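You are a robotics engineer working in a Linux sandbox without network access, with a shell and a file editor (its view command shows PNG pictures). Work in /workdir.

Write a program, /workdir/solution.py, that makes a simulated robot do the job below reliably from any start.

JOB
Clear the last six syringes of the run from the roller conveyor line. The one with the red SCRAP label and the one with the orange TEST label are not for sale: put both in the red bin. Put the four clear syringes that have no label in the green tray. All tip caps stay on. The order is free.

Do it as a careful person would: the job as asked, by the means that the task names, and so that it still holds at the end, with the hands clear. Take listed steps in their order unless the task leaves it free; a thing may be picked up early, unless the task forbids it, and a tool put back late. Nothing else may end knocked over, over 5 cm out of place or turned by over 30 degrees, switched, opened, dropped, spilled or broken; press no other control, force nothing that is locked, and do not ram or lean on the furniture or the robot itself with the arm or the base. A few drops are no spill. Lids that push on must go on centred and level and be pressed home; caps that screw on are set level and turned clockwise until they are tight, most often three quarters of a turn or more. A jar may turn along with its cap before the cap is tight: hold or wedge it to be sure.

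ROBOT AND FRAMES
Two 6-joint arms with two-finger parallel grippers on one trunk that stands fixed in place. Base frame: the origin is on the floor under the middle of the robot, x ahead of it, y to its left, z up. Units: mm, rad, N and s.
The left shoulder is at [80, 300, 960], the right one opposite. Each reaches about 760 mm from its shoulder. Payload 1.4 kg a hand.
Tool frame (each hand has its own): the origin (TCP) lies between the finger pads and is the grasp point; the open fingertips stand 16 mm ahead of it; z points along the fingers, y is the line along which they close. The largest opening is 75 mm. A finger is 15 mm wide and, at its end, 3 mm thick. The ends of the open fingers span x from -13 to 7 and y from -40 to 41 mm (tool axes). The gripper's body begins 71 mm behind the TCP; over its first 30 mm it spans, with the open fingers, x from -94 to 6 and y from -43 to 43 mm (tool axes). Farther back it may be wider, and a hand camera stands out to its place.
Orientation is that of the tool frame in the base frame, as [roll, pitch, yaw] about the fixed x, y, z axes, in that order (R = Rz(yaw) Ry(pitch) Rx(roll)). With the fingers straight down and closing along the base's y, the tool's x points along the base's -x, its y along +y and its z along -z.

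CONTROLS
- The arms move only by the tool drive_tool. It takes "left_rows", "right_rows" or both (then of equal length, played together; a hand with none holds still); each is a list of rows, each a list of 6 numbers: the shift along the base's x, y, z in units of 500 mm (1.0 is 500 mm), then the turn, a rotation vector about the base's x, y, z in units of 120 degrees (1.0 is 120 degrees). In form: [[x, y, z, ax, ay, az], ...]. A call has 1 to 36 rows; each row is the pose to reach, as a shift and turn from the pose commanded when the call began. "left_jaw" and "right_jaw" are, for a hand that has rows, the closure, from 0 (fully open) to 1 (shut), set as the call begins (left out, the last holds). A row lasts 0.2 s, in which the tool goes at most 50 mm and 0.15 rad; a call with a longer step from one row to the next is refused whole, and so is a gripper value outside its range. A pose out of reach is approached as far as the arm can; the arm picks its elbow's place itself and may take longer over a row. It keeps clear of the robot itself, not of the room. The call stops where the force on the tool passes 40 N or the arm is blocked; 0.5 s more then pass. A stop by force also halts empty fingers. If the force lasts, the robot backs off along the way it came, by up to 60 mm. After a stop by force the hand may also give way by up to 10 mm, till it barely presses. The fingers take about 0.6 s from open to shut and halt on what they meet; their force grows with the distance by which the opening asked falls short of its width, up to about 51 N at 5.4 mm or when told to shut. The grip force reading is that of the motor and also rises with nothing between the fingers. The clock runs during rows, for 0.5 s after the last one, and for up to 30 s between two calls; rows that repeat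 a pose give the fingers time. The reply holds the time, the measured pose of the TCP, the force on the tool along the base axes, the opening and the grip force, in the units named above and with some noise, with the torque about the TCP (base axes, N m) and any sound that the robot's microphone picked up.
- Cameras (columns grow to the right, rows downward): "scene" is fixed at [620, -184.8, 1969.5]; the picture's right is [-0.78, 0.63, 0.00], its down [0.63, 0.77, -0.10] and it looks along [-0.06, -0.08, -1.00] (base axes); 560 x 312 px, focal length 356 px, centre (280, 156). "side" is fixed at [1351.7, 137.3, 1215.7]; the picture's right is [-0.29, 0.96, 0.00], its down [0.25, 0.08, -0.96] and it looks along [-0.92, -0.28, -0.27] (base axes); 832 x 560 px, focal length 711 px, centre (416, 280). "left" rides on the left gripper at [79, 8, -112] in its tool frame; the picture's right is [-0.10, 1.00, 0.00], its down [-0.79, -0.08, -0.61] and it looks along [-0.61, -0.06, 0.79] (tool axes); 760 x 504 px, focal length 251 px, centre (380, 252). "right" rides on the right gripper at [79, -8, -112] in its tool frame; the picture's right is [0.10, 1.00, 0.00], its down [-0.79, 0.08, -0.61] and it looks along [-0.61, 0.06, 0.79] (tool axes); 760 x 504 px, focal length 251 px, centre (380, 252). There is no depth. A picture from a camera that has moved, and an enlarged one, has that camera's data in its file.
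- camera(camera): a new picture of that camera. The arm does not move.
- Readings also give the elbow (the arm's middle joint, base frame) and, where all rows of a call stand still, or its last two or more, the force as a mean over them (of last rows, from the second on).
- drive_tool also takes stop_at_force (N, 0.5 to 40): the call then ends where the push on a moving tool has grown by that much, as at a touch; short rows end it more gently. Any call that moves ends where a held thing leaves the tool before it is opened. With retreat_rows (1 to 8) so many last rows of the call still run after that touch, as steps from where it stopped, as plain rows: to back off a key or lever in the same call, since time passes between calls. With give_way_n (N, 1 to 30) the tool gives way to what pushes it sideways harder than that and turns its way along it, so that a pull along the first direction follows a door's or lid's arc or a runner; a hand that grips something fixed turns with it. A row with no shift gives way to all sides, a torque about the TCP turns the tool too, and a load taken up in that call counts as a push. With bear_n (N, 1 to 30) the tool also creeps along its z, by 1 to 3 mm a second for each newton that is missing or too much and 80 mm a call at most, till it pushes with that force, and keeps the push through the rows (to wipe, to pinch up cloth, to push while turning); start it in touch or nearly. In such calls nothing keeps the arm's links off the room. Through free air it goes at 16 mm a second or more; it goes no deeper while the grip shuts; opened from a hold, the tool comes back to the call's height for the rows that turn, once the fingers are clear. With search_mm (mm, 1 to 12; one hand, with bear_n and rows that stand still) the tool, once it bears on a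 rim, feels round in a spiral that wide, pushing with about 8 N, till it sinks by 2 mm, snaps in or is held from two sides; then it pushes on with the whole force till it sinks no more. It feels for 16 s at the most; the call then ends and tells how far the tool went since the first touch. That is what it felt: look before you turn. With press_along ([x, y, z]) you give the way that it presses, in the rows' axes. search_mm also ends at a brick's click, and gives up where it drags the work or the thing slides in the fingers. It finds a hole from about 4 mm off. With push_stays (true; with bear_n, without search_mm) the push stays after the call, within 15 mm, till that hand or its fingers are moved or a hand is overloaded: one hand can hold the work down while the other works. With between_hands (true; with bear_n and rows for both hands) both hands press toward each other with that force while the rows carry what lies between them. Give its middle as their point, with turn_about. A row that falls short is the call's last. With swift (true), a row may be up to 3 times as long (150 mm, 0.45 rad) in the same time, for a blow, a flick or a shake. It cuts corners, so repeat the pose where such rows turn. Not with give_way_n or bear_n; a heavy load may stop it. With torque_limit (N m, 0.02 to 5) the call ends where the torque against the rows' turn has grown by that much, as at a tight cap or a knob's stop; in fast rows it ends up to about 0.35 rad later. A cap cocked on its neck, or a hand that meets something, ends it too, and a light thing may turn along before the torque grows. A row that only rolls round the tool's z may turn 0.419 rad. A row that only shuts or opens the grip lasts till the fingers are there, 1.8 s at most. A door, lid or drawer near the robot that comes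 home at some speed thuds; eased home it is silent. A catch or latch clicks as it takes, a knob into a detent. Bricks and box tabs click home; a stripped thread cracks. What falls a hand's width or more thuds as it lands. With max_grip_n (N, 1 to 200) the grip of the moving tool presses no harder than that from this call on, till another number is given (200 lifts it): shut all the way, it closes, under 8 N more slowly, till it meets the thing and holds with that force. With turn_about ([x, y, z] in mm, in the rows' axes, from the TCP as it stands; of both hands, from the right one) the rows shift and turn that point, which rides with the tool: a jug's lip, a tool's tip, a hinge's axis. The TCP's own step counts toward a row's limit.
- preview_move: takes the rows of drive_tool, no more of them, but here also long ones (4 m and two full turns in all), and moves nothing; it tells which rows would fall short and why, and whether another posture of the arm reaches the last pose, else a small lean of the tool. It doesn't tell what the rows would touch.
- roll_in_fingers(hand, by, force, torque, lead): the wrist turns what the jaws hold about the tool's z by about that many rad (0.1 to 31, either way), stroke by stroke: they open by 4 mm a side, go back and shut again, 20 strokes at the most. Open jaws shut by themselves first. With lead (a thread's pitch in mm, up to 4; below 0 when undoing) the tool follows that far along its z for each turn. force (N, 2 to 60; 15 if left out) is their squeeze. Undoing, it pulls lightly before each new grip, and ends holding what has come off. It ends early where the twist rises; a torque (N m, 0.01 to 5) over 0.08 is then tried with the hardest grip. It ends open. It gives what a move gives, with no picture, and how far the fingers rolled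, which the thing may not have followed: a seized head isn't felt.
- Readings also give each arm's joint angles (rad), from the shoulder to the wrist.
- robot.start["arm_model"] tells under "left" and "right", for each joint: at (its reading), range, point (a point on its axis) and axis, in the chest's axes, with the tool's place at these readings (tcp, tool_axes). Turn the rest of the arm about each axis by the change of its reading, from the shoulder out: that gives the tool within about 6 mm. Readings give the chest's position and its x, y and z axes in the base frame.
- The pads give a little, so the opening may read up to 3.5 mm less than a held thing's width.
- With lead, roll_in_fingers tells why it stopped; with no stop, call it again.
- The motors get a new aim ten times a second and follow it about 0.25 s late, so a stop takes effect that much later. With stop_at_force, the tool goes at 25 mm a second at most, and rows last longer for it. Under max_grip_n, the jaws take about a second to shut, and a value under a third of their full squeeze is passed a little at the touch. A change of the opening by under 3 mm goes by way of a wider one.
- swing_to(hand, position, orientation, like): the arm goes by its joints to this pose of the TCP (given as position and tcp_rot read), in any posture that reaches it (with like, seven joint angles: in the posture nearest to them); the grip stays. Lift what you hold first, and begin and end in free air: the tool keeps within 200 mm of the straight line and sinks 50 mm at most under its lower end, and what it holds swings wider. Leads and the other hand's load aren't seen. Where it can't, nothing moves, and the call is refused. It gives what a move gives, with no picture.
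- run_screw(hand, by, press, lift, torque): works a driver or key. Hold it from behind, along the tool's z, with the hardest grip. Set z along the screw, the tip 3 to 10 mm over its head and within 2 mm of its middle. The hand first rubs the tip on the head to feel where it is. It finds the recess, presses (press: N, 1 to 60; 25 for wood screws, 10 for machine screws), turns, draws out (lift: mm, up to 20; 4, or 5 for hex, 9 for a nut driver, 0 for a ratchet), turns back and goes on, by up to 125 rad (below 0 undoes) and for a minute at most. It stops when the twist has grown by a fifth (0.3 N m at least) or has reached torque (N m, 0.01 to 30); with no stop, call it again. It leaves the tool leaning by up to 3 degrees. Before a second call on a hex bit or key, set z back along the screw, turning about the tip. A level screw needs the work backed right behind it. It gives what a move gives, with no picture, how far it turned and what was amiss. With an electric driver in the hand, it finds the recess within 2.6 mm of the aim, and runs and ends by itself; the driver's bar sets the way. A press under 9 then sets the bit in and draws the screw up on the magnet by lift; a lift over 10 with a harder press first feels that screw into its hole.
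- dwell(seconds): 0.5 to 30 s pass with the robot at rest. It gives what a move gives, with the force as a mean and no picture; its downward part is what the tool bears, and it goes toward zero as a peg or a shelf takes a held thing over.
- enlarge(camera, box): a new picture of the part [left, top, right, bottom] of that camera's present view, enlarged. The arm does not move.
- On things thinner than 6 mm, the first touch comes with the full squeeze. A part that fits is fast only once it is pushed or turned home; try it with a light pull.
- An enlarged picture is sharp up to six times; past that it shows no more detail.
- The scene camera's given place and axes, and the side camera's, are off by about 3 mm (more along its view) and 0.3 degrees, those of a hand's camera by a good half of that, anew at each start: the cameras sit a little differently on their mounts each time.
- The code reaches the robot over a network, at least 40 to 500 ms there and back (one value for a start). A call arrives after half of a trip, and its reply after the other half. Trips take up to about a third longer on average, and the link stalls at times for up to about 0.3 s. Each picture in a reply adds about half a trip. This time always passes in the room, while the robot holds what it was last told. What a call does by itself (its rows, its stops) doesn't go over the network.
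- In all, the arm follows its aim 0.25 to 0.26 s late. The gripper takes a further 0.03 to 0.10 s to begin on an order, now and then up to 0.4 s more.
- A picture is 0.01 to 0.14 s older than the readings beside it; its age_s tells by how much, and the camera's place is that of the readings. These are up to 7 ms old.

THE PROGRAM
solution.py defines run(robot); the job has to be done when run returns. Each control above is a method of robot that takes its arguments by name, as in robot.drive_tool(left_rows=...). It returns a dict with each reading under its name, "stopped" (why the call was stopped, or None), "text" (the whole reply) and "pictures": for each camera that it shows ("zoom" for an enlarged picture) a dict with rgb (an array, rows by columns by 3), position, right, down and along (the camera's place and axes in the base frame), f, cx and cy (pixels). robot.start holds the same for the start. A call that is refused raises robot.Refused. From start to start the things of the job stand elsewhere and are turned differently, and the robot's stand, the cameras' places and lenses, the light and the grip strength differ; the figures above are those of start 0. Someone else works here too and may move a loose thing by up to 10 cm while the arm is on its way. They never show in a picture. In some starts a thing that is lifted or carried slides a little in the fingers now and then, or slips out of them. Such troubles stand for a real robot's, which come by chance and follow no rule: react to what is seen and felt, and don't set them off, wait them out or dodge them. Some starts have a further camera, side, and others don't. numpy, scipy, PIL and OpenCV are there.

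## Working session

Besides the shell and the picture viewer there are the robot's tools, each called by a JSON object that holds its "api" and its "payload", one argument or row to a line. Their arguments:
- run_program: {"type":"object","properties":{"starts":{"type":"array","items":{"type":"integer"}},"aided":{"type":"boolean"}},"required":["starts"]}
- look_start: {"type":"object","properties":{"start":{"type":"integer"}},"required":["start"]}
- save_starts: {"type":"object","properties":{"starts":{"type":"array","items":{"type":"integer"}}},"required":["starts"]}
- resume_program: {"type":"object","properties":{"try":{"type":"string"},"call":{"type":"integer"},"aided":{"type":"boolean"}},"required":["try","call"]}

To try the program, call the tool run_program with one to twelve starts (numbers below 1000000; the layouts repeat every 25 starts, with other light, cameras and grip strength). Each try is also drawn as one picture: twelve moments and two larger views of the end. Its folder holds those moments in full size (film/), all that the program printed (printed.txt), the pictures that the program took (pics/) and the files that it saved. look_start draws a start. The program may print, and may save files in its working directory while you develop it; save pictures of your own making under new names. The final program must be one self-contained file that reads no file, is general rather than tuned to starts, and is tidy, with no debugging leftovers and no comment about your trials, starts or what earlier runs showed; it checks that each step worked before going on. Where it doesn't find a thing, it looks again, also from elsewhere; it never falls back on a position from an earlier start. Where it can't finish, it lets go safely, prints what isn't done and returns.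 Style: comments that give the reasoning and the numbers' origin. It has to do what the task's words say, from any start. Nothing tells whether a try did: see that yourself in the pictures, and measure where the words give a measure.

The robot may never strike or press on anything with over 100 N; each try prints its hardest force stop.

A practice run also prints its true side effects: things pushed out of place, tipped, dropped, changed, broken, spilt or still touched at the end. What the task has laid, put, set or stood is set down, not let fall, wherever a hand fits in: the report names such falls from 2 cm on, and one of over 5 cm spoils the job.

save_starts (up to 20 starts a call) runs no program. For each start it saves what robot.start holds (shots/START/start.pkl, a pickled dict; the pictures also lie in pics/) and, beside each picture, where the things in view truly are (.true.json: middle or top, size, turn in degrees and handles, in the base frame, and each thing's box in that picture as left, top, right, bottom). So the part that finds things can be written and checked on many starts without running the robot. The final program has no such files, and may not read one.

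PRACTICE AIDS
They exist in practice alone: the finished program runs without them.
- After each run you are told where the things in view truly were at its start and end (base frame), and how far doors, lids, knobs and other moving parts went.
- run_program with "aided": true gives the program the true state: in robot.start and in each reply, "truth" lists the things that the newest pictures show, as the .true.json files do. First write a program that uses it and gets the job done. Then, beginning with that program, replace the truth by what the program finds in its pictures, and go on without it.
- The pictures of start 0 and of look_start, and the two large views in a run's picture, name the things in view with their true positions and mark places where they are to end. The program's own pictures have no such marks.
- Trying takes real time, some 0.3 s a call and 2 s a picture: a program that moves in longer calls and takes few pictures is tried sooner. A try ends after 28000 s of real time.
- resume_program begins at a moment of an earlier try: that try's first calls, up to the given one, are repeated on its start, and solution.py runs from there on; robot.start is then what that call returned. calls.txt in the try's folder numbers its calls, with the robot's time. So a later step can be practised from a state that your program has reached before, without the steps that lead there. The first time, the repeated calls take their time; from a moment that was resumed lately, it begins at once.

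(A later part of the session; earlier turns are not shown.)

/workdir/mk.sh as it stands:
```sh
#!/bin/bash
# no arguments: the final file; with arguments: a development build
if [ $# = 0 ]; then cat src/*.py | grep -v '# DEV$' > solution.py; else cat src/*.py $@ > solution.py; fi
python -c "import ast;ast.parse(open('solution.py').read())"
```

```bash
cd /workdir && cat src/f_motion.py src/g_plan.py
```

```text
# ---------------------------------------------------------------- moving the arm

# Friction holds each joint this far (rad) behind its command, in the way that it last turned;
# fitted to pairs of commanded and read poses.
DEAD_BAND = np.array([2.0, 13.0, 7.0, 5.5, 4.5, 4.0]) / 1000


class Trouble(Exception):
    """Something is not as planned, and the cell has to be looked at again."""


class Arm:
    """The right arm. Its methods take real poses. The readings are off from those by a shift and
    by a twist; the twist comes from sagging joints and so swings round with the first joint."""

    def __init__(self, robot):
        self.robot, self.reach = robot, Reach(robot.start)
        self.shift, self.twist = np.zeros(3), np.eye(3)
        self.take_readings(robot.start)
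        self.aim, self.lag = self.reading, np.zeros(6)
        view = View(robot.start["pictures"]["right"])
        self.camera = np.linalg.inv(self.reading) @ view.camera
        self.mount = self.find_mount(view)

    def find_mount(self, view):
        """How far the hand's camera sits from its given place, from where it shows the fingers."""
        def fingers(move):
            edges = outlines(view, [(hand_solids(move @ self.reading, self.width), LIGHT, -5.0)], 4)
            return edges.only(place_in(move @ self.reading, edges.points)[:, 2] > -50)

        fit = fit_edges(view, fingers, twists(2 * np.eye(3)), self.reading[:3, 3])
        return shifted(np.eye(4), -fit.move[:3, 3] @ self.reading[:3, :3] * (fit.support > 0.4))

    def take_readings(self, reply):
        self.reading = pose(Rotation.from_euler("xyz", reply["right_tcp_rot"]).as_matrix(), reply["right_position"])
        self.width = reply["right_width"]

    def twist_at(self, T):
        swing = about(2, self.reach.bearing(T[..., :3, 3]))
        return swing @ self.twist @ np.swapaxes(swing, -1, -2)

    @property
    def pose(self):
        return pose(self.twist_at(self.reading) @ self.reading[:3, :3], self.reading[:3, 3] + self.shift)

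    def is_at(self, T):
        """Take T, as found in a picture, for the tool's real pose."""
        swing = about(2, self.reach.bearing(self.reading[:3, 3]))
        self.twist = swing.T @ T[:3, :3] @ self.reading[:3, :3].T @ swing
        self.shift = T[:3, 3] - self.reading[:3, 3]

    def as_read(self, T):
        return pose(np.swapaxes(self.twist_at(T), -1, -2) @ T[..., :3, :3], T[..., :3, 3] - self.shift)

    def look(self):
        """A new picture from the hand's camera; its given place is also the newest reading."""
        view = View(self.robot.camera(camera="right")["pictures"]["right"])
        self.reading = view.camera @ np.linalg.inv(self.camera)
        self.place(view)
        return view

    def place(self, view):
        view.camera = self.pose @ self.mount @ self.camera

    def play(self, aims, step=25.0, wait=0, **options):
        """Command these poses in turn, then stay for `wait` rows. A row takes at most `step` mm and
        0.1 rad, two thirds of the robot's limit. Near full stretch a small move whips the elbow
        round and the hand swings far off its readings, so rows are shortened there, as the inverse
        root of the stretch left."""
        path = [self.aim]
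        for aim in self.reach.leaned(np.array(aims), 2.5):
            start = path[-1]
            shift, spin = aim[:3, 3] - start[:3, 3], turn_of(aim[:3, :3] @ start[:3, :3].T)
            parts = np.linspace(0, 1, int(max(4 * np.linalg.norm(shift), 1000 * np.linalg.norm(spin))) + 2)[1:, None]
            path += list(pose(turn(parts * spin) @ start[:3, :3], start[:3, 3] + parts * shift))
        path = np.array(path)
        effort = np.max([np.linalg.norm(np.diff(path[:, :3, 3], axis=0), axis=1) / step,
                         np.linalg.norm(np.diff(path[:, :3, :3], axis=0), axis=(1, 2)) / np.sqrt(2) / 0.1,
                         50 * abs(np.diff(np.maximum(self.reach.joints(path)[1], 3) ** -0.5))], 0).cumsum()
        marks = np.linspace(0, effort[-1], int(effort[-1]) + 2)[1:-1]
        path = path[[*np.searchsorted(effort, marks) + 1] + [-1] * (1 + wait)]
        for part in np.array_split(path, len(path) // 36 + 1):
            rows = np.c_[(part[:, :3, 3] - self.aim[:3, 3]) / 500,
                         turn_of(part[:, :3, :3] @ self.aim[:3, :3].T) / (120 * DEG)]
            reply = self.robot.drive_tool(right_rows=rows.tolist(), **options)
            self.take_readings(reply)
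            for change in np.diff(self.reach.joints(np.array([self.aim, *part]))[0], axis=0):
                self.lag = np.clip(self.lag + change, -DEAD_BAND, DEAD_BAND)
            # A call that ends early or falls short leaves the command where the tool has got to.
            fell_short = "out of reach" in reply["text"]
            self.aim = self.reading if reply["stopped"] or fell_short else part[-1]
            if reply["stopped"]:
                raise Trouble(f"a move was stopped ({reply['stopped']})")
            if np.linalg.norm(self.aim[:3, 3] - part[-1, :3, 3]) > 25:
                raise Trouble("a move fell short")

    def grip(self, opening):
        self.play([self.aim], wait=4, right_jaw=float(np.clip(1 - opening / 75, 0, 1)), max_grip_n=GRIP_FORCE)

    def let_loose(self, opening):
        """Open the fingers, then bring them back by 3.5 mm, though not onto a barrel. Within a lane
        of the tray they open only to about 24.5 mm; left wedged there, they would lift the tray."""
        self.grip(opening)
        self.grip(max(self.width - 3.5, 2 * BARREL_R + 0.5))

    def straight_over(self, reading, heights):
        """Poses at these heights over a reading, leaned outward so as to stretch the arm no more."""
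        slack = np.clip(self.reach.slack(reading, [3]), 5, SLACK)
        return self.reach.leaned(shifted(reading, np.outer(heights, UP)), slack)

    def creep(self, T, height=0.0, step=10.0):
        """A short way to a pose, or to a height over it, to within about 2 mm. The command keeps its
        present lead over the tool, which bears the arm's weight, and crosses the dead band of each
        joint that turns back."""
        wanted, = self.straight_over(self.as_read(T), [height])
        goal, now, aim = self.reach.joints(np.array([wanted, self.reading, self.aim]))[0]
        lag = np.clip(self.lag + 4 * (goal - now), -DEAD_BAND, DEAD_BAND)
        command = self.reach.tool(aim + goal - now + lag - self.lag) @ np.linalg.inv(self.reach.tool(aim)) @ self.aim
        if wanted[2, 3] < self.reading[2, 3] - 2:
            # Near full stretch the shoulder turns up as the tool sinks; that must not lift the tool.
            command[2, 3] = min(command[2, 3], self.aim[2, 3])
        self.play([command], step, wait=1)

    def lower(self, T):
        """Down to a pose; tells whether it got there. The joints are soft, so a collision shows
        as a lag long before the force reading tells; short steps keep it to a few newtons. A step
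        nearly doubles where the shoulder sticks, so the last is the shortest."""
        top = self.pose[2, 3] - T[2, 3]
        for height in [*np.linspace(top, min(top, 6), int(abs(top - 6) / 13) + 2)[1:], 0]:
            if height < top - 6 and self.pose[2, 3] < T[2, 3] + height + 3:
                continue
            # A joint that merely sticks comes along at the second attempt.
            for _ in range(2):
                self.creep(T, height)
                note("down", (self.pose[:3, 3] - T[:3, 3] - height * UP).round(1))  # DEV
                if self.pose[2, 3] < T[2, 3] + height + 6:
                    break
            else:
                return False
        return True

    def rise(self, height):
        self.play(self.straight_over(self.reading, np.linspace(0, height, 6)[2:]), step=12.0)

    def angles(self, T):
        """The tool's heading (from the bearing of the arm's foot), pitch and roll: see tool_turn."""
        heading, roll, pitch = Rotation.from_matrix(T[:3, :3] @ about(0, np.pi)).as_euler("ZXY")
        return np.array([wrap(heading - self.reach.bearing(T[:3, 3])), -pitch, roll])

    def travel(self, goal, blocks, load=np.zeros((0, 3)), **options):
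        """To a pose by way of free air, as low as the blocks allow for the hand and for its load
        (points in the tool frame). The tool leans outward where it could not reach otherwise."""
        start, a, b = self.pose, self.angles(self.pose), self.angles(goal)
        n = int(max(np.linalg.norm(goal[:3, 3] - start[:3, 3]) / 20, np.abs(b - a).max() / 0.08)) + 2
        places, (heading, pitch, roll) = np.linspace(start[:3, 3], goal[:3, 3], n), np.linspace(a, b, n).T
        # The way bends round the arm's foot, 260 mm off it unless one of its ends is nearer; on
        # the straight way, the folded arm could swing into the trunk.
        outward = (places - self.reach.foot) * [1, 1, 0]
        radius = np.linalg.norm(outward, axis=1, keepdims=True)
        places += unit(outward) * np.maximum(min(radius[[0, -1]].min(), 260) - radius, 0)
        path = pose(tool_turn(heading + self.reach.bearing(places), pitch, roll), places)
        points = np.concatenate([hand_points(self.width), load])
        for _ in range(2):
            read = self.reach.leaned(self.as_read(path), SLACK)
            leaned = pose(self.twist_at(path) @ read[:, :3, :3], path[:, :3, 3])
            lift = np.maximum(lift_needed(carry(leaned, points), TRAVEL_GAP, blocks), 0)
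            # Rise early and sink late, at no more than 15 mm a row.
            apart = abs(np.subtract.outer(np.arange(n), np.arange(n)))
            path[:, 2, 3] += (lift - 15 * np.maximum(apart - 1, 0)).max(1)
        self.play(self.reach.leaned(self.as_read(path), SLACK), **options)


# ---------------------------------------------------------------- choosing grasps and releases

@dataclass(frozen=True)
class Pinch:
    places: tuple       # where along the syringe, from its middle
    thickness: float    # of what is pinched there
    opening: float      # on the way down
    depth: float        # of the fingertips below the barrel's axis
    press: float        # how far beyond that they are commanded
    roll: float         # the most degrees by which the hand may lean sideways to gain reach
    pitch_cost: float   # per square radian away from the pitch at which the camera sees it best


# At these places the 15 mm wide fingers are clear of the flange and of the barrel's shoulder.
# In a valley the fingertips can get no lower than the crowns of the two rollers, so they are set
# down on these. With more roll, the lower one would stop short of the barrel's widest part.
IN_VALLEY = Pinch((-30, -15, 0, 12, 22), 2 * BARREL_R, 34.0, 1.5, 7.0, 7.5, 16.0)
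# Elsewhere they stop half way to the ground. A loose syringe that is seen end on may be misjudged
# by 20 mm in length, so they keep well off its shoulder, where they would squeeze the cap off.
LOOSE = Pinch((-48, -30, -15, 0), 2 * BARREL_R, 32.0, 4.0, 4.0, 22.5, 120.0)
# Opened this far, the fingertips fit into a lane of the tray.
NARROW = Pinch(LOOSE.places, 2 * BARREL_R, 23.0, 4.0, 3.0, 22.5, 120.0)
# The cap juts out over the rail, so a leaning hand can get round it. It then bears only the
# syringe's own weight, on a short way to a valley where the barrel can be reached.
BY_CAP = Pinch((52, 58), 8.4, 18.0, 3.0, 6.0, 30.0, 16.0)
LET_GO_OPENING = 25.0   # 3.5 mm a side off the barrel
LONGEST_FALL = 45.0     # mm; the job allows 50
HOVER = 45.0            # mm over a grasp, from where the hand's camera checks it
# Points on a syringe, for tests of its clearance.
LOAD = np.concatenate([revolved(np.eye(4), [(x, r)])[::3] for x, r in
                       [(-75, 12), (-67, FLANGE_R)] + [(x, BARREL_R) for x in (-50, -30, -10, 10, 30)]
                       + [(x, 4) for x in (45, 60, 75)]])


# All costs below are weighed against each other in one unit: a millimetre of fall at the release.

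def spots_in(cell, box, foot):
    """Poses in which a syringe may be laid into a box, and what each costs. The side away from
    the arm's foot is filled first, so that the leaning hand need not reach over the others. The
    bin's walls are high, so there it keeps 8 mm off them, for the error of the hand and the hold."""
    T = cell.boxes[box]
    if box is TRAY:
        # The outer lanes are aimed at 2 mm inward, to give the flange as much room as the barrel.
        x, y, heading = grid([0], [-1.5 * LANE + 2, -0.5 * LANE, 0.5 * LANE, 1.5 * LANE - 2], [0, np.pi])
    else:
        x, y, heading, flip = grid([-5, 0, 5], np.arange(-37.5, 38, 7.5), np.arange(-30, 31, 6) * DEG, [0, np.pi])
        heading = heading + flip
    spots = level(x, y, WALL + LYING, heading)
    room = np.array(box.size[:2]) / 2 - WALL - abs(carry(spots, LOAD)[..., :2]).max(1)
    fits = room.min(1) > (8 if box is BIN else 0)
    spots, room = T @ spots[fits], room[fits]
    cost = 30 * cell.crowd(spots, 0.6 * LANE) - 0.03 * np.linalg.norm(spots[:, :3, 3] - foot, axis=1)
    if box is BIN:
        cost += 0.7 * np.maximum(14 - room, 0).sum(1) + 10 * abs(np.sin(heading_of(spots) - heading_of(T)))
    return spots, cost - cost.min()


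def free_valleys(cell, foot):
    """Poses in which a syringe may be laid back on the rollers, and what each costs: best are
    those a little over half the arm's reach away, where any grasp can be made."""
    valley, backward = grid(np.arange(-12, 12) + 0.5, [0, 1])
    # Laid backward, it rests its flange on the rail.
    spots = cell.line @ level(0, valley * PITCH, VALLEY_Z - ROLLER_Z + 6 * backward, np.pi * backward)
    far = abs(np.linalg.norm(spots[:, :3, 3] - foot, axis=1) - 500)
    return spots, 200 * cell.crowd(spots, 1.5 * PITCH) + 25 * backward + 0.1 * far


def pinches(facing, along, pitch, depth):
    """Tool poses in the frame of a syringe, with the fingertips' lowest corner `depth` mm below
    its axis and `along` mm from its middle."""
    R = tool_turn(facing, pitch, 0)
    corner = TIP + np.multiply.outer(-np.sign(pitch), [FINGER_FRONT[-1], 0, 0])
    return pose(R, np.stack(np.broadcast_arrays(along, 0, -depth), -1) - np.einsum("nij,nj->ni", R, corner))


def rolled(syringes, holds, rolls):
    """Tool poses for every syringe pose, hold and roll about the syringe's axis, in that order."""
    return syringes[:, None, None] @ pose(about(0, rolls), np.zeros(3)) @ holds[:, None]


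def reach_cost(arm, tools, rise):
    """Small for poses that are well within reach, also `rise` mm higher; infinite out of reach."""
    slack = np.minimum(*(arm.reach.slack(arm.as_read(shifted(tools, up * UP))) for up in (0, rise)))
    return np.where(slack > 4, 0.5 * np.maximum(SLACK + 6 - slack, 0) + 40 / np.maximum(slack, 4), np.inf)


def clearance(tools, opening, blocks, at_tips):
    """How far tool poses must rise for the hand to be clear, by `at_tips` mm at the fingertips.
    The tool's turn is known to a few degrees, so the margin grows with the distance from them."""
    points = hand_points(opening)
    margin = at_tips + 0.06 * np.linalg.norm(points - TIP, axis=1)
    return np.concatenate([lift_needed(carry(part, points), margin, blocks)
                           for part in np.array_split(tools, len(tools) // 2000 + 1)])


def releases(arm, cell, place, holds, near=None):
    """For each hold, the best way to lay its syringe down at a place: its cost and the tool pose.
    The cost is mostly the height in mm from which the syringe has to be let go; if the hand is
    already there, the way from its pose `near` counts too."""
    spots, spot_cost = free_valleys(cell, arm.reach.foot) if place is LINE else spots_in(cell, place, arm.reach.foot)
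    rolls = np.arange(-48, 49, 6) * DEG
    tools = rolled(spots, holds, rolls)
    cost = np.zeros(tools.shape[:3]) + spot_cost[:, None, None] + 6 * rolls ** 2
    if near is not None:
        cost += 0.05 * np.linalg.norm(tools[..., :2, 3] - near[:2, 3], axis=-1)
        cost += 4 * np.linalg.norm(tools[..., :3, :3] - near[:3, :3], axis=(-2, -1))
    blocks = cell.blocks()
    lift = np.full(cost.shape, 2.0)
    if place is not LINE:
        lift[:] = lift_needed(carry(spots, LOAD), 2.0, blocks)[:, None, None]
    # Only the promising poses are worth the test of the whole hand. By that test the fingertips
    # stay over the tray's ribs, since a lane has little room for them to open.
    rough = cost + lift + reach_cost(arm, tools, 2 * TRAVEL_GAP)
    fair = rough < rough.min((0, 2), keepdims=True) + LONGEST_FALL
    lift[fair] = np.maximum(lift[fair], clearance(tools[fair], LET_GO_OPENING, blocks, 3.5))
    tools = shifted(tools, lift[..., None] * UP)
    cost[fair] += reach_cost(arm, tools[fair], 2 * TRAVEL_GAP)
    # Falls beyond 14 mm count threefold, to stay under 2 cm in spite of the arm's error.
    cost = np.where(fair & (lift < LONGEST_FALL), cost + lift + 2 * np.maximum(lift - 14, 0), np.inf)
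    if place is TRAY:
        # The hand's camera has to see the tray past the bin, which may stand right beside it.
        eyes = (tools[fair] @ arm.camera)[:, :3, 3]
        sight_lines = np.linspace(eyes, (eyes + cell.boxes[TRAY][:3, 3]) / 2, 6, axis=1)
        cost[fair] += 0.5 * np.maximum(lift_needed(sight_lines, 15.0, [box_block(cell.boxes[BIN], BIN_SIZE)]), 0)
    choices = []
    for hold in range(len(holds)):
        spot, roll = np.unravel_index(cost[:, hold].argmin(), cost[:, hold].shape)
        choices.append((cost[spot, hold, roll], tools[spot, hold, roll]))
    return choices


def choose_grasp(arm, cell, syringe, pinch):
    """The tool pose for picking a syringe up, in the frame aimed at, or None. The pitch stays in the
    hold and decides how the hand can lean in the box, so grasp and release are chosen together.
    Beyond 45 degrees of pitch the hand's camera would come down to the conveyor's cover."""
    facing, along, pitch = grid([0, np.pi], pinch.places, np.arange(-45, 21, 7.5) * DEG)
    holds, rolls = pinches(facing, along, pitch, pinch.depth), np.arange(-pinch.roll, pinch.roll + 1, 2.5) * DEG
    aim = cell.aim_at(syringe)
    tools = rolled(aim[None], holds, rolls)[0]
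    cost = reach_cost(arm, tools, 20) + 2.5 * abs(rolls) / DEG
    # Best is a pinch at the centre of mass, pitched a little so that the camera sees it well.
    cost += (0.004 * (along + 10) ** 2 + pinch.pitch_cost * (pitch + 15 * DEG) ** 2)[:, None]
    able = np.isfinite(cost)
    # The conveyor may be touched, but the boxes are spared wherever there is room for that.
    margin = -0.5 if pinch is NARROW or cell.over_line(syringe.pose[:3, 3]) else 2.5
    hindered = np.maximum(clearance(tools[able], pinch.opening, cell.blocks(syringe), margin), 0)
    cost[able] += np.where(hindered < 12, 10 * hindered, np.inf)
    best = np.argsort(cost.min(1))[:20]
    best = best[np.isfinite(cost.min(1)[best])]
    if not len(best):
        return None
    choices = releases(arm, cell, LINE if pinch is BY_CAP else syringe.box, holds[best])
    hold = best[np.argmin(cost.min(1)[best] + [min(release_cost, 500) for release_cost, _ in choices])]
    note("chose", round(along[hold]), round(pitch[hold] / DEG), "yaw", 0, "roll", round(rolls[cost[hold].argmin()] / DEG), "cost %.0f" % cost[hold].min())  # DEV
    return np.linalg.inv(aim) @ tools[hold, cost[hold].argmin()]
```

```bash
cd /workdir && sed -n 1,250p src/h_job.py
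```

```text
# ---------------------------------------------------------------- the job

# Places from the arm's foot at which the folded arm hides nothing of the work from above.
PARKS = ([150, 190], [220, 20])


class Job:
    def __init__(self, robot):
        self.robot, self.arm, self.cell = robot, Arm(robot), Cell()
        self.held = None        # the syringe in the fingers; its pose is where it was picked up
        self.hold = None        # the tool's pose in the frame of that syringe
        self.pinch = IN_VALLEY  # how it is held
        self.errors = {}        # the hand's error as last measured at the conveyor and at each box
        self.before = None      # the first view of the whole cell from above
        self.misses = []        # the places at which a syringe was reached for in vain, and how
        self.troubles = 0       # how many steps in a row have gone wrong

    # ---- looking at the whole cell

    def folded(self, offset, z, pitch):
        place = np.append(self.arm.reach.foot[:2] + offset, z)
        return pose(tool_turn(self.arm.reach.bearing(place), pitch, 0), place)

    def scene_view(self):
        x, y = grid(*(np.arange(low, high, 40) for low, high in AREA.T))
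        points = np.c_[x, y, np.full(len(x), LINE_TOP)]
        points = points[np.linalg.norm(points - self.arm.reach.foot, axis=1) < FARTHEST + HALF_LENGTH]
        if self.cell.complete:
            points = points[self.cell.within_bounds(points)]
        view = sharpened(self.robot, self.robot.camera(camera="scene")["pictures"]["scene"], points)
        view.hidden = covered(view, self.arm.reach.solids(self.arm.pose))
        return view

    def hand_view(self, offset, z):
        arm = self.arm
        arm.travel(self.folded(offset, z, -10 * DEG), [], right_jaw=0.0)
        view = arm.look()
        view.hidden = covered(view, arm.reach.solids(arm.pose)[:3] + hand_solids(arm.pose, arm.width))
        return view

    def overviews(self, known):
        """Views of the cell, each from elsewhere, and whether it was taken with the arm parked.
        If the scene camera does not show all, the hand's camera looks into the bin, whose walls
        hide part of its floor, and then at everything else from three bearings."""
        arm = self.arm
        if self.held:
            # A syringe waits low over the rollers, in case it slips.
            self.carry_to(shifted(self.release_at(LINE), HOVER * UP), known)
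            yield self.scene_view(), False
            return
        for offset in PARKS:
            arm.travel(self.folded(offset, 1020, -20 * DEG), known.blocks())
            yield self.scene_view(), True
        if self.cell.complete:
            # With the hand 70 mm short of the bin's middle, all of its floor shows past the fingers.
            way = (self.cell.boxes[BIN][:3, 3] - arm.reach.foot)[:2]
            view = self.hand_view(unit(way) * min(np.linalg.norm(way) - 70, 560), 1040)
            if self.locate_hand(view, BIN, 7, 3):
                view.hidden |= ~covered(view, [box_solid(self.cell.boxes[BIN], BIN)])
                yield view, False
        for bearing in np.array([25, -15, -55]) * DEG:
            view = self.hand_view(330 * np.array([np.cos(bearing), np.sin(bearing)]), 1080)
            if self.cell.complete:
                self.locate_hand(view, LINE, 7, 3, spread=12)
                view.hidden |= covered(view, [box_solid(self.cell.boxes[BIN], BIN)])
            yield view, False

    def add_syringes(self, view, is_parked):
        cell = self.cell
        for syringe in find_syringes(view, cell, self.before if is_parked else None, self.arm.reach.foot):
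            is_hidden = self.held and cell.over_line(syringe.pose[:3, 3])
            if len(cell.syringes) < COUNT and not is_hidden and not any(map(syringe.coincides, cell.syringes)):
                cell.syringes.append(syringe)
        if is_parked and self.before is None:
            view.hidden |= covered(view, [box_solid(T, box) for box, T in cell.boxes.items()]
                                   + [solid for s in cell.syringes for solid in syringe_solids(s.pose)])
            self.before = view

    def survey(self):
        """Find the boxes and the syringes anew, and look from elsewhere while any is missing."""
        known, foot = self.cell, self.arm.reach.foot
        cell = Cell(known.line, known.blocked)
        if self.held:
            # The hand will hide part of the conveyor, so what lay there is taken to lie there still.
            cell.syringes = [s for s in known.syringes if known.over_line(s.pose[:3, 3])]
        unsearched = []
        for view, is_parked in self.overviews(known):
            for box in (TRAY, BIN):
                T = None if box in cell.boxes else find_box(view, box)
                if T is not None:
                    cell.boxes[box] = T
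            if cell.line is None and TRAY in cell.boxes:
                cell.line = find_line(view, (cell.boxes[TRAY][:3, 3] + foot) / 2)
            # Syringes can be told from their ground only once it is known what that ground is.
            unsearched.append((view, is_parked))
            if not cell.complete:
                continue
            self.cell = cell
            while unsearched:
                self.add_syringes(*unsearched.pop(0))
            note("survey", len(cell.syringes), [(*T[:2, 3].round().tolist(), round(heading_of(T) / DEG)) for T in cell.boxes.values()])  # DEV
            if len(cell.syringes) == COUNT:
                break
        if not cell.complete:
            raise Trouble("the conveyor, the tray or the bin was not found")

    # ---- looking with the hand's camera

    def load(self):
        return carry(np.linalg.inv(self.hold), LOAD) if self.held else np.zeros((0, 3))

    def visible_in(self, view, with_load=True):
        """A filter that drops the edges which the hand or its load may cover."""
        solids = hand_solids(self.arm.pose, self.arm.width)
        if with_load and self.held:
            solids += syringe_solids(self.arm.pose @ np.linalg.inv(self.hold))
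        return uncovered(view, solids)

    def landmark_edges(self, view, landmark, move, spread):
        """The edges of a box, or of the rollers by the hand and of the syringes between them."""
        cell, tool = self.cell, self.arm.pose[:3, 3]
        if landmark is BIN:
            return box_edges(view, move @ cell.boxes[BIN], BIN)
        if landmark is TRAY:
            # Its ribs may be hidden by its syringes, and any part of it by the bin.
            inside = [solid for s in cell.syringes if cell.box_round(s.pose[:3, 3]) is TRAY
                      for solid in syringe_solids(move @ s.pose)]
            edges = uncovered(view, inside)(box_edges(view, move @ cell.boxes[TRAY], TRAY))
            return edges and past_bin(edges, view.eye, move @ cell.boxes[BIN])
        middle = round(place_in(cell.line, tool)[1] / PITCH)
        near = [s for s in cell.syringes if cell.in_valley(s.pose)
                and abs(place_in(cell.line, s.pose[:3, 3])[1] / PITCH - middle) < spread + 1]
        edges = outlines(view, rollers(move @ cell.line, middle - spread, middle + spread)
                         + [(syringe_solids(move @ s.pose), LIGHT, 4.0) for s in near])
        return edges and Cell(move @ cell.line).above_covers(edges, view.eye)

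    def locate_hand(self, view, landmark, mm, degrees, spread=4):
        """Correct the hand's pose by a thing whose place is known; tells whether it was found."""
        visible = self.visible_in(view)
        # The rollers all look alike, so a wider search could only mistake one for its neighbour.
        fit = fit_edges(view, lambda move: visible(self.landmark_edges(view, landmark, move, spread)),
                        twists(mm * np.eye(3), degrees * DEG * np.eye(3)), self.arm.pose[:3, 3],
                        restarts=0 if landmark is LINE else 16)
        found = np.linalg.inv(fit.move) @ self.arm.pose
        if landmark is LINE:
            is_found = fit.support > 0.55
        else:
            # A wrong pose can match two thirds of a box's edges, and a box has no room for a 5 mm
            # error. A jump of three times the usual error means that the box itself has been moved,
            # unless a new look from above keeps showing it in the same place.
            jump = np.linalg.norm(found[:2, 3] - self.arm.pose[:2, 3])
            is_found = fit.support > 0.7 and fit.weakest > 0.15 and fit.doubt < 4.5 and jump < 20 + 3 * self.troubles
        if is_found:
            self.arm.is_at(found)
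            self.arm.place(view)
        return is_found

    def sight(self, landmark, rough=False, needed=True):
        """Find the hand by the conveyor or a box. After a long move it may be off by some 7 mm
        and 3 degrees, after a short one by a third of that."""
        view = self.arm.look()
        if self.locate_hand(view, landmark, *((7, 3) if rough else (2.5, 1))):
            self.errors[landmark] = self.arm.shift, self.arm.twist
        elif needed:
            # The fault may lie in the error measured here before, so that is not used again.
            self.errors.pop(landmark, None)
            self.expect_error_of(landmark)
            raise Trouble(f"the {landmark.name} does not look as expected")
        return view

    def expect_error_of(self, landmark):
        """Go by the hand's error as last measured there, or else at the conveyor, which stands fast."""
        self.arm.shift, self.arm.twist = self.errors.get(landmark) or self.errors.get(LINE) or (np.zeros(3), np.eye(3))

    def sight_syringe(self, view, syringe, rough=False):
        """Correct a syringe's pose; from above, it may even have been seen the wrong way round."""
        cell, past_hand = self.cell, self.visible_in(view)
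        others = [solid for s in cell.syringes if s is not syringe for solid in syringe_solids(s.pose)]
        coloured = painted(view, [[box_solid(T, box) for box, T in cell.boxes.items()], others]) == 1

        def visible(edges):
            if edges:
                # Where it juts out of a box or lies over another syringe, its ground has no colour.
                is_coloured = look_up(coloured, view.pixels(edges.points) + 3 * edges.normals)
                plain = np.isin(edges.channel, (GREEN, RED)) & ~is_coloured
                edges.channel[plain], edges.gain[plain] = ANY, 3.0
            return past_hand(edges)

        if rough:
            support, T = cell.search_syringe(view, syringe.pose, syringe.pose[:3, 3] + 1e4 * UP, [0, -12, 12], visible)
        else:
            fit = cell.fit_syringe(view, syringe.pose, 3, visible)
            support, T = fit.support, fit.move @ syringe.pose
        # Glare may bleach the ground along one whole side of it.
        if support < (0.55 if rough else 0.4) or (rough and is_bare_roller(view, cell, T)):
            raise Trouble("a syringe is not where it was")
        syringe.pose = T

    def sight_load(self, view):
        """Measure how the syringe sits in the fingers; it can slide and swivel between the pads."""
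        self.check_grip()
        tool, visible = self.arm.pose, self.visible_in(view, with_load=False)
        believed, pinched = tool @ np.linalg.inv(self.hold), carry(tool, TIP[None])[0]
        along, across, upward = believed[:3, 0], tool[:3, 1], believed[:3, 2]
        # Fingertips that stood on the rollers hold the barrel at a well-known depth.
        depth = 0.7 if self.pinch is IN_VALLEY else 2.0
        freedom = twists([2 * along, depth * upward, 0.2 * across], [1.5 * DEG * across, DEG * upward])

        def fit_from(slide, swivel, yaw):
            R = turn((swivel * across + yaw * upward) * DEG)
            T = pose(R, pinched - R @ pinched) @ shifted(believed, slide * along)
            fit = fit_edges(view, lambda move: visible(outlines(view, [(syringe_solids(move @ T), ANY, 3.5)], 3)),
                            freedom, pinched)
            return fit.support, fit.move @ T, np.hypot(slide, swivel)

        support, T, _ = fit_from(0, 0, 0)
        first = support  # DEV
        if support < 0.75:
            # Seen almost end on, many poses look alike; a big change needs better evidence.
            starts = grid(np.arange(-18, 19, 9), np.arange(-18, 19, 6), [-4, 0, 4])
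            found = max(map(fit_from, *starts), key=lambda found: found[0] - 0.003 * found[2])
            if found[0] > 0.84:
                support, T, _ = found
        note('load', '%.2f %.2f' % (first, support), place_in(believed, T[:3, 3]).round(1), (turn_of(believed[:3, :3].T @ T[:3, :3]) / DEG).round(1))  # DEV
        if support < 0.6:
            raise Trouble("the syringe sits askew in the fingers")
        self.hold = np.linalg.inv(T) @ tool

    # ---- moving a syringe

    def is_gripping(self):
        """The pads give a little, so the opening reads up to 3.5 mm less than what they hold. If
        it reads more than that thickness, a rib or a wall is pinched too."""
        return -4 < self.arm.width - self.pinch.thickness < 0.4

    def check_grip(self):
        if not self.is_gripping():
            raise Trouble("the syringe is not between the fingers")

    def pick(self, syringe, pinch):
        """Take hold of a syringe and lift it. The grasp is chosen anew if the closer look shows
        that the syringe lies otherwise than it seemed from above."""
        arm, cell = self.arm, self.cell
        landmark, in_valley = cell.landmark_by(syringe), cell.in_valley(syringe.pose)

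        def over(height):
            return shifted(cell.aim_at(syringe) @ grasp, height * UP)
```

```bash
cd /workdir && sed -n 251,490p src/h_job.py
```

```text
        for _ in range(3):
            grasp, planned = choose_grasp(arm, cell, syringe, pinch), syringe.pose
            if grasp is None:
                raise Trouble("the fingers cannot get at a syringe")
            arm.travel(over(HOVER), cell.blocks(), right_jaw=1 - pinch.opening / 75)
            self.sight_syringe(self.sight(landmark, rough=True, needed=in_valley), syringe, rough=True)
            if planned[:3, 0] @ syringe.pose[:3, 0] > 0.95 and arm.reach.slack(arm.as_read(over(10))) > 3:
                break
        else:
            raise Trouble("it is unclear how a syringe lies")
        note("grasp", (arm.angles(over(0)) / DEG).round(), grasp[0, 3].round(), arm.reach.slack(arm.as_read(over(0))).round())  # DEV
        if cell.is_done(syringe):
            raise Trouble("a syringe is in its place after all")
        # At 28 mm the fingertips are still over the syringe's flange and the tray's rim.
        if in_valley:
            arm.play([arm.as_read(over(28))])
        elif not arm.lower(over(28)):
            raise Trouble("something is in the way of the hand")
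        # The fingertips pass the syringe with 3 to 8 mm to spare, so they must be within 3 mm.
        for height in (20, 16, 13):
            arm.creep(over(height))
            self.sight_syringe(self.sight(landmark, needed=in_valley), syringe)
            if abs(place_in(over(height), arm.pose[:3, 3])[1]) < 3:
                break
        arm.creep(over(9), step=5.0)
        # Press once, unless the hand has sunk that far by itself, and again if it hangs high.
        # Hard fingertips meet hard rollers, so this goes at only 10 mm a second.
        for enough in (2 - pinch.press, 3):
            if arm.pose[2, 3] > over(enough)[2, 3]:
                arm.creep(over(-pinch.press), step=2.0)
        note("pressed", (arm.pose[:3, 3] - over(0)[:3, 3]).round(1))  # DEV
        self.pinch = pinch
        arm.grip(0)
        note("shut", arm.width, (arm.pose[:3, 3] - over(0)[:3, 3]).round(1))  # DEV
        self.check_grip()
        # The pads centre the syringe between them, but touch too little of it to turn it.
        local = np.linalg.inv(arm.pose) @ syringe.pose
        pinched = local[:3, 3] + local[:3, 0] * place_in(local, TIP)[0]
        self.held, self.hold = syringe, np.linalg.inv(shifted(local, [0, -pinched[1], 0]))
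        cell.syringes.remove(syringe)
        arm.rise(HOVER)
        self.check_grip()
        # Shut on the cap, the fingers hide the whole syringe from the hand's camera.
        if pinch is not BY_CAP:
            self.sight_load(arm.look())

    def carry_to(self, goal, cell):
        """Carry the syringe along the conveyor and over the tray, not across the gap to the floor.
        Between the two it stays square to the conveyor, so it cannot slip into the slot there.
        The hand stays higher than the bin near the boxes, since these may have been moved."""
        arm, foot, tray = self.arm, self.arm.reach.foot, cell.boxes[TRAY][:3, 3]
        blocks = cell.blocks() + [block(T, 0, 0, 200, 200, TABLE_Z + box.size[2]) for box, T in cell.boxes.items()]
        is_leaving = cell.over_line(arm.pose[:3, 3])
        if is_leaving != cell.over_line(goal[:3, 3]):
            on_line = arm.pose if is_leaving else goal
            place = on_line[:3, 3]
            corner = place + cell.line[:3, 1] * ((tray - place) @ cell.line[:3, 1])
            for ends in [(place, corner), (foot, tray)][::1 if is_leaving else -1]:
                # Both stops keep to where the arm is still far from full stretch.
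                way = polyline(ends, 10)[:, :2]
                way = way[np.linalg.norm(way - foot[:2], axis=1) < 580]
                if len(way) > 3:
                    arm.travel(pose(on_line[:3, :3], [*way[-1], place[2]]), blocks, self.load())
        arm.travel(goal, blocks, self.load())
        self.check_grip()

    def set_down(self, release):
        """Lower the syringe, let go and draw the hand out."""
        arm = self.arm
        top = arm.pose[2, 3] - release[2, 3]
        if not arm.lower(release):
            self.cell.blocked.append((release @ np.linalg.inv(self.hold))[:3, 3])
            raise Trouble("something is in the way of the syringe")
        self.check_grip()
        arm.let_loose(LET_GO_OPENING)
        note("opened", arm.width)  # DEV
        self.held = None
        arm.rise(top + 20)

    def release_at(self, place, near=None):
        arm = self.arm
        (cost, release), = releases(arm, self.cell, place, self.hold[None], near)
        note("release", round(min(cost, 999)), ((release @ np.linalg.inv(self.hold))[:3, 3] - [0, 0, TABLE_Z + WALL + LYING]).round(1), (arm.angles(release) / DEG).round(), arm.reach.slack(arm.as_read(release)).round())  # DEV
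        if not np.isfinite(cost):
            raise Trouble(f"the {place.name} is out of reach")
        return release

    def put(self):
        """Take the held syringe to its box, line the hand up there and set the syringe down."""
        arm, cell, box = self.arm, self.cell, self.held.box
        self.expect_error_of(box)
        release = self.release_at(box)
        self.carry_to(release, cell)
        try:
            view = self.sight(box, rough=True)
        except Trouble:
            # From higher up, more of the box is in view.
            arm.rise(HOVER)
            view = self.sight(box, rough=True)
        self.sight_load(view)
        release = self.release_at(box, release)
        for _ in range(3):
            # Half way through the gap over the rim, the joints already bear as they will at the end.
            arm.travel(shifted(release, 20 * UP), cell.blocks(), self.load())
            arm.creep(release, arm.pose[2, 3] - release[2, 3] - TRAVEL_GAP / 2)
            # If this closer look keeps failing, the one from above has to do.
            self.sight_load(self.sight(box, needed=self.troubles < 2))
            release = self.release_at(box, release)
            if np.linalg.norm(release[:2, 3] - arm.pose[:2, 3]) < 6:
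                break
        self.set_down(release)

    def needs_new_hold(self):
        """Whether the syringe had better be laid back and taken anew where the arm is free to lean:
        if it hangs by its cap, or if that shortens a long fall into its box by 15 mm (45 in cost)."""
        arm, cell, box = self.arm, self.cell, self.held.box
        if self.pinch is BY_CAP:
            return True
        valleys, valley_cost = free_valleys(cell, arm.reach.foot)
        again = Syringe(valleys[valley_cost.argmin()], self.held.labelled)
        (cost, _), = releases(arm, cell, box, self.hold[None])
        if cost < 45 or np.linalg.norm(again.pose[:3, 3] - self.held.pose[:3, 3]) < 3 * PITCH:
            return False
        hold = choose_grasp(arm, cell, again, IN_VALLEY)
        return hold is not None and releases(arm, cell, box, hold[None])[0][0] + 45 < cost

    def lay_back(self):
        """Lay the syringe on the rollers, to take hold of it anew."""
        self.expect_error_of(LINE)
        release = self.release_at(LINE)
        self.carry_to(shifted(release, HOVER * UP), self.cell)
        self.sight(LINE, rough=True, needed=False)
        self.set_down(release)

    def let_go(self):
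        """The last resort: lower the syringe onto whatever lies below, feeling for it, and open."""
        for _ in range(15):
            height = self.arm.pose[2, 3]
            self.arm.creep(shifted(self.arm.pose, -10 * UP))
            if self.arm.pose[2, 3] > height - 3:
                break
        self.held = None
        self.back_off()

    def back_off(self):
        """After a trouble: keep a syringe that is still held well, let go of anything else, and rise."""
        if not (self.held and self.is_gripping()):
            self.held = None
            self.arm.let_loose(max(self.arm.width + 8, LET_GO_OPENING))
        self.arm.rise(np.clip(TABLE_Z + BIN_SIZE[2] + HOVER - self.arm.pose[2, 3], 10, None))

    # ---- the whole

    def next_pick(self):
        """The misplaced syringe to take next and its pinch, or None. Loose ones go first, from the
        top, unless they keep making trouble; then those by the tray, so that none is carried over
        another. What was missed twice waits; so does a fetch by the cap, which needs free valleys."""
        cell, options = self.cell, []
        for syringe in (s for s in cell.syringes if not cell.is_done(s)):
            place = syringe.pose[:3, 3]
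            if cell.in_valley(syringe.pose):
                ways, rank = (IN_VALLEY, BY_CAP), cell.beyond(TRAY, place)
            else:
                ways = (NARROW,) if min(cell.walls_beside(syringe)) < ROOM else (LOOSE, BY_CAP)
                rank = (0 if self.troubles < 2 else 5000) - place[2]
            for pinch in ways:
                missed = sum(np.linalg.norm(place - old) < 15 and how is pinch for old, how in self.misses)
                if missed < 4:
                    options.append(((missed // 2, pinch is BY_CAP, rank), syringe, pinch))
        for _, syringe, pinch in sorted(options, key=lambda option: option[0]):
            self.expect_error_of(cell.landmark_by(syringe))
            if choose_grasp(self.arm, cell, syringe, pinch) is not None:
                return syringe, pinch
        return None

    def step(self):
        """Look at the cell and move one syringe; tells whether there was any to move. After three
        troubles in a row, a syringe that is still held is laid down, to be taken anew."""
        self.survey()
        if self.held and self.troubles >= 3:
            self.lay_back()
            return True
        if not self.held:
            chosen = self.next_pick()
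            if chosen is None:
                return False
            note("---", chosen[0].pose[:3, 3].round(), chosen[0].labelled, chosen[1].thickness)  # DEV
            syringe, pinch = chosen
            self.misses.append((syringe.pose[:3, 3], pinch))    # until it is in the fingers
            self.pick(syringe, pinch)
            self.misses.pop()
        if self.needs_new_hold():
            self.lay_back()
        else:
            self.put()
        return True

    def attempt(self, action):
        """The action's result, or None after a trouble, from which the hand has then backed off.
        A picture with nothing to fit can make the algebra fail; that is a trouble like any other."""
        try:
            return action()
        except (Trouble, self.robot.Refused, np.linalg.LinAlgError) as trouble:
            print(f"Backing off, since {trouble}.")
            note("TROUBLE", trouble)  # DEV
        with suppress(Trouble, self.robot.Refused):
            self.back_off()
        return None

    def work(self):
        """Step by step until nothing is left to move. The bounds on the steps only make sure that a
        hopeless job ends, with the syringe laid down and the hand clear."""
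        for _ in range(6 * COUNT):
            moved = self.attempt(self.step)
            if moved is False:
                return
            self.troubles = 0 if moved else self.troubles + 1
            if self.troubles >= 10:
                break
        if self.held:
            self.attempt(self.lay_back)
        if self.held:
            self.attempt(self.let_go)
        self.attempt(self.survey)

    def report(self):
        for box, wanted in ((TRAY, PLAIN), (BIN, LABELLED)):
            there = sum(s.box is box and self.cell.is_done(s) for s in self.cell.syringes)
            print(f"{'Done' if there == wanted else 'NOT DONE'}: {there} of {wanted} syringes seen in the {box.name}.")


def run(robot):
    job = Job(robot)
    job.work()
    job.report()
```

```bash
cd /workdir && ./mk.sh && md5sum solution.py && awk 'length>120' solution.py | wc -l && grep -n -i -E 'note\(|DEV|truth|open\(|pickle|start [0-9]|trial' solution.py; python -m pyflakes solution.py 2>&1 | head; cp solution.py old/final_f.py
```

```text
1cc92315d44bbd96bf4dacf7894d3771  solution.py
0
504:    """The ways in which a model may be off, as one standard deviation each: shifts in mm and
565:            # The search covers 2.5 standard deviations for all but the most mobile edges.
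python3.13: No module named pyflakes
```

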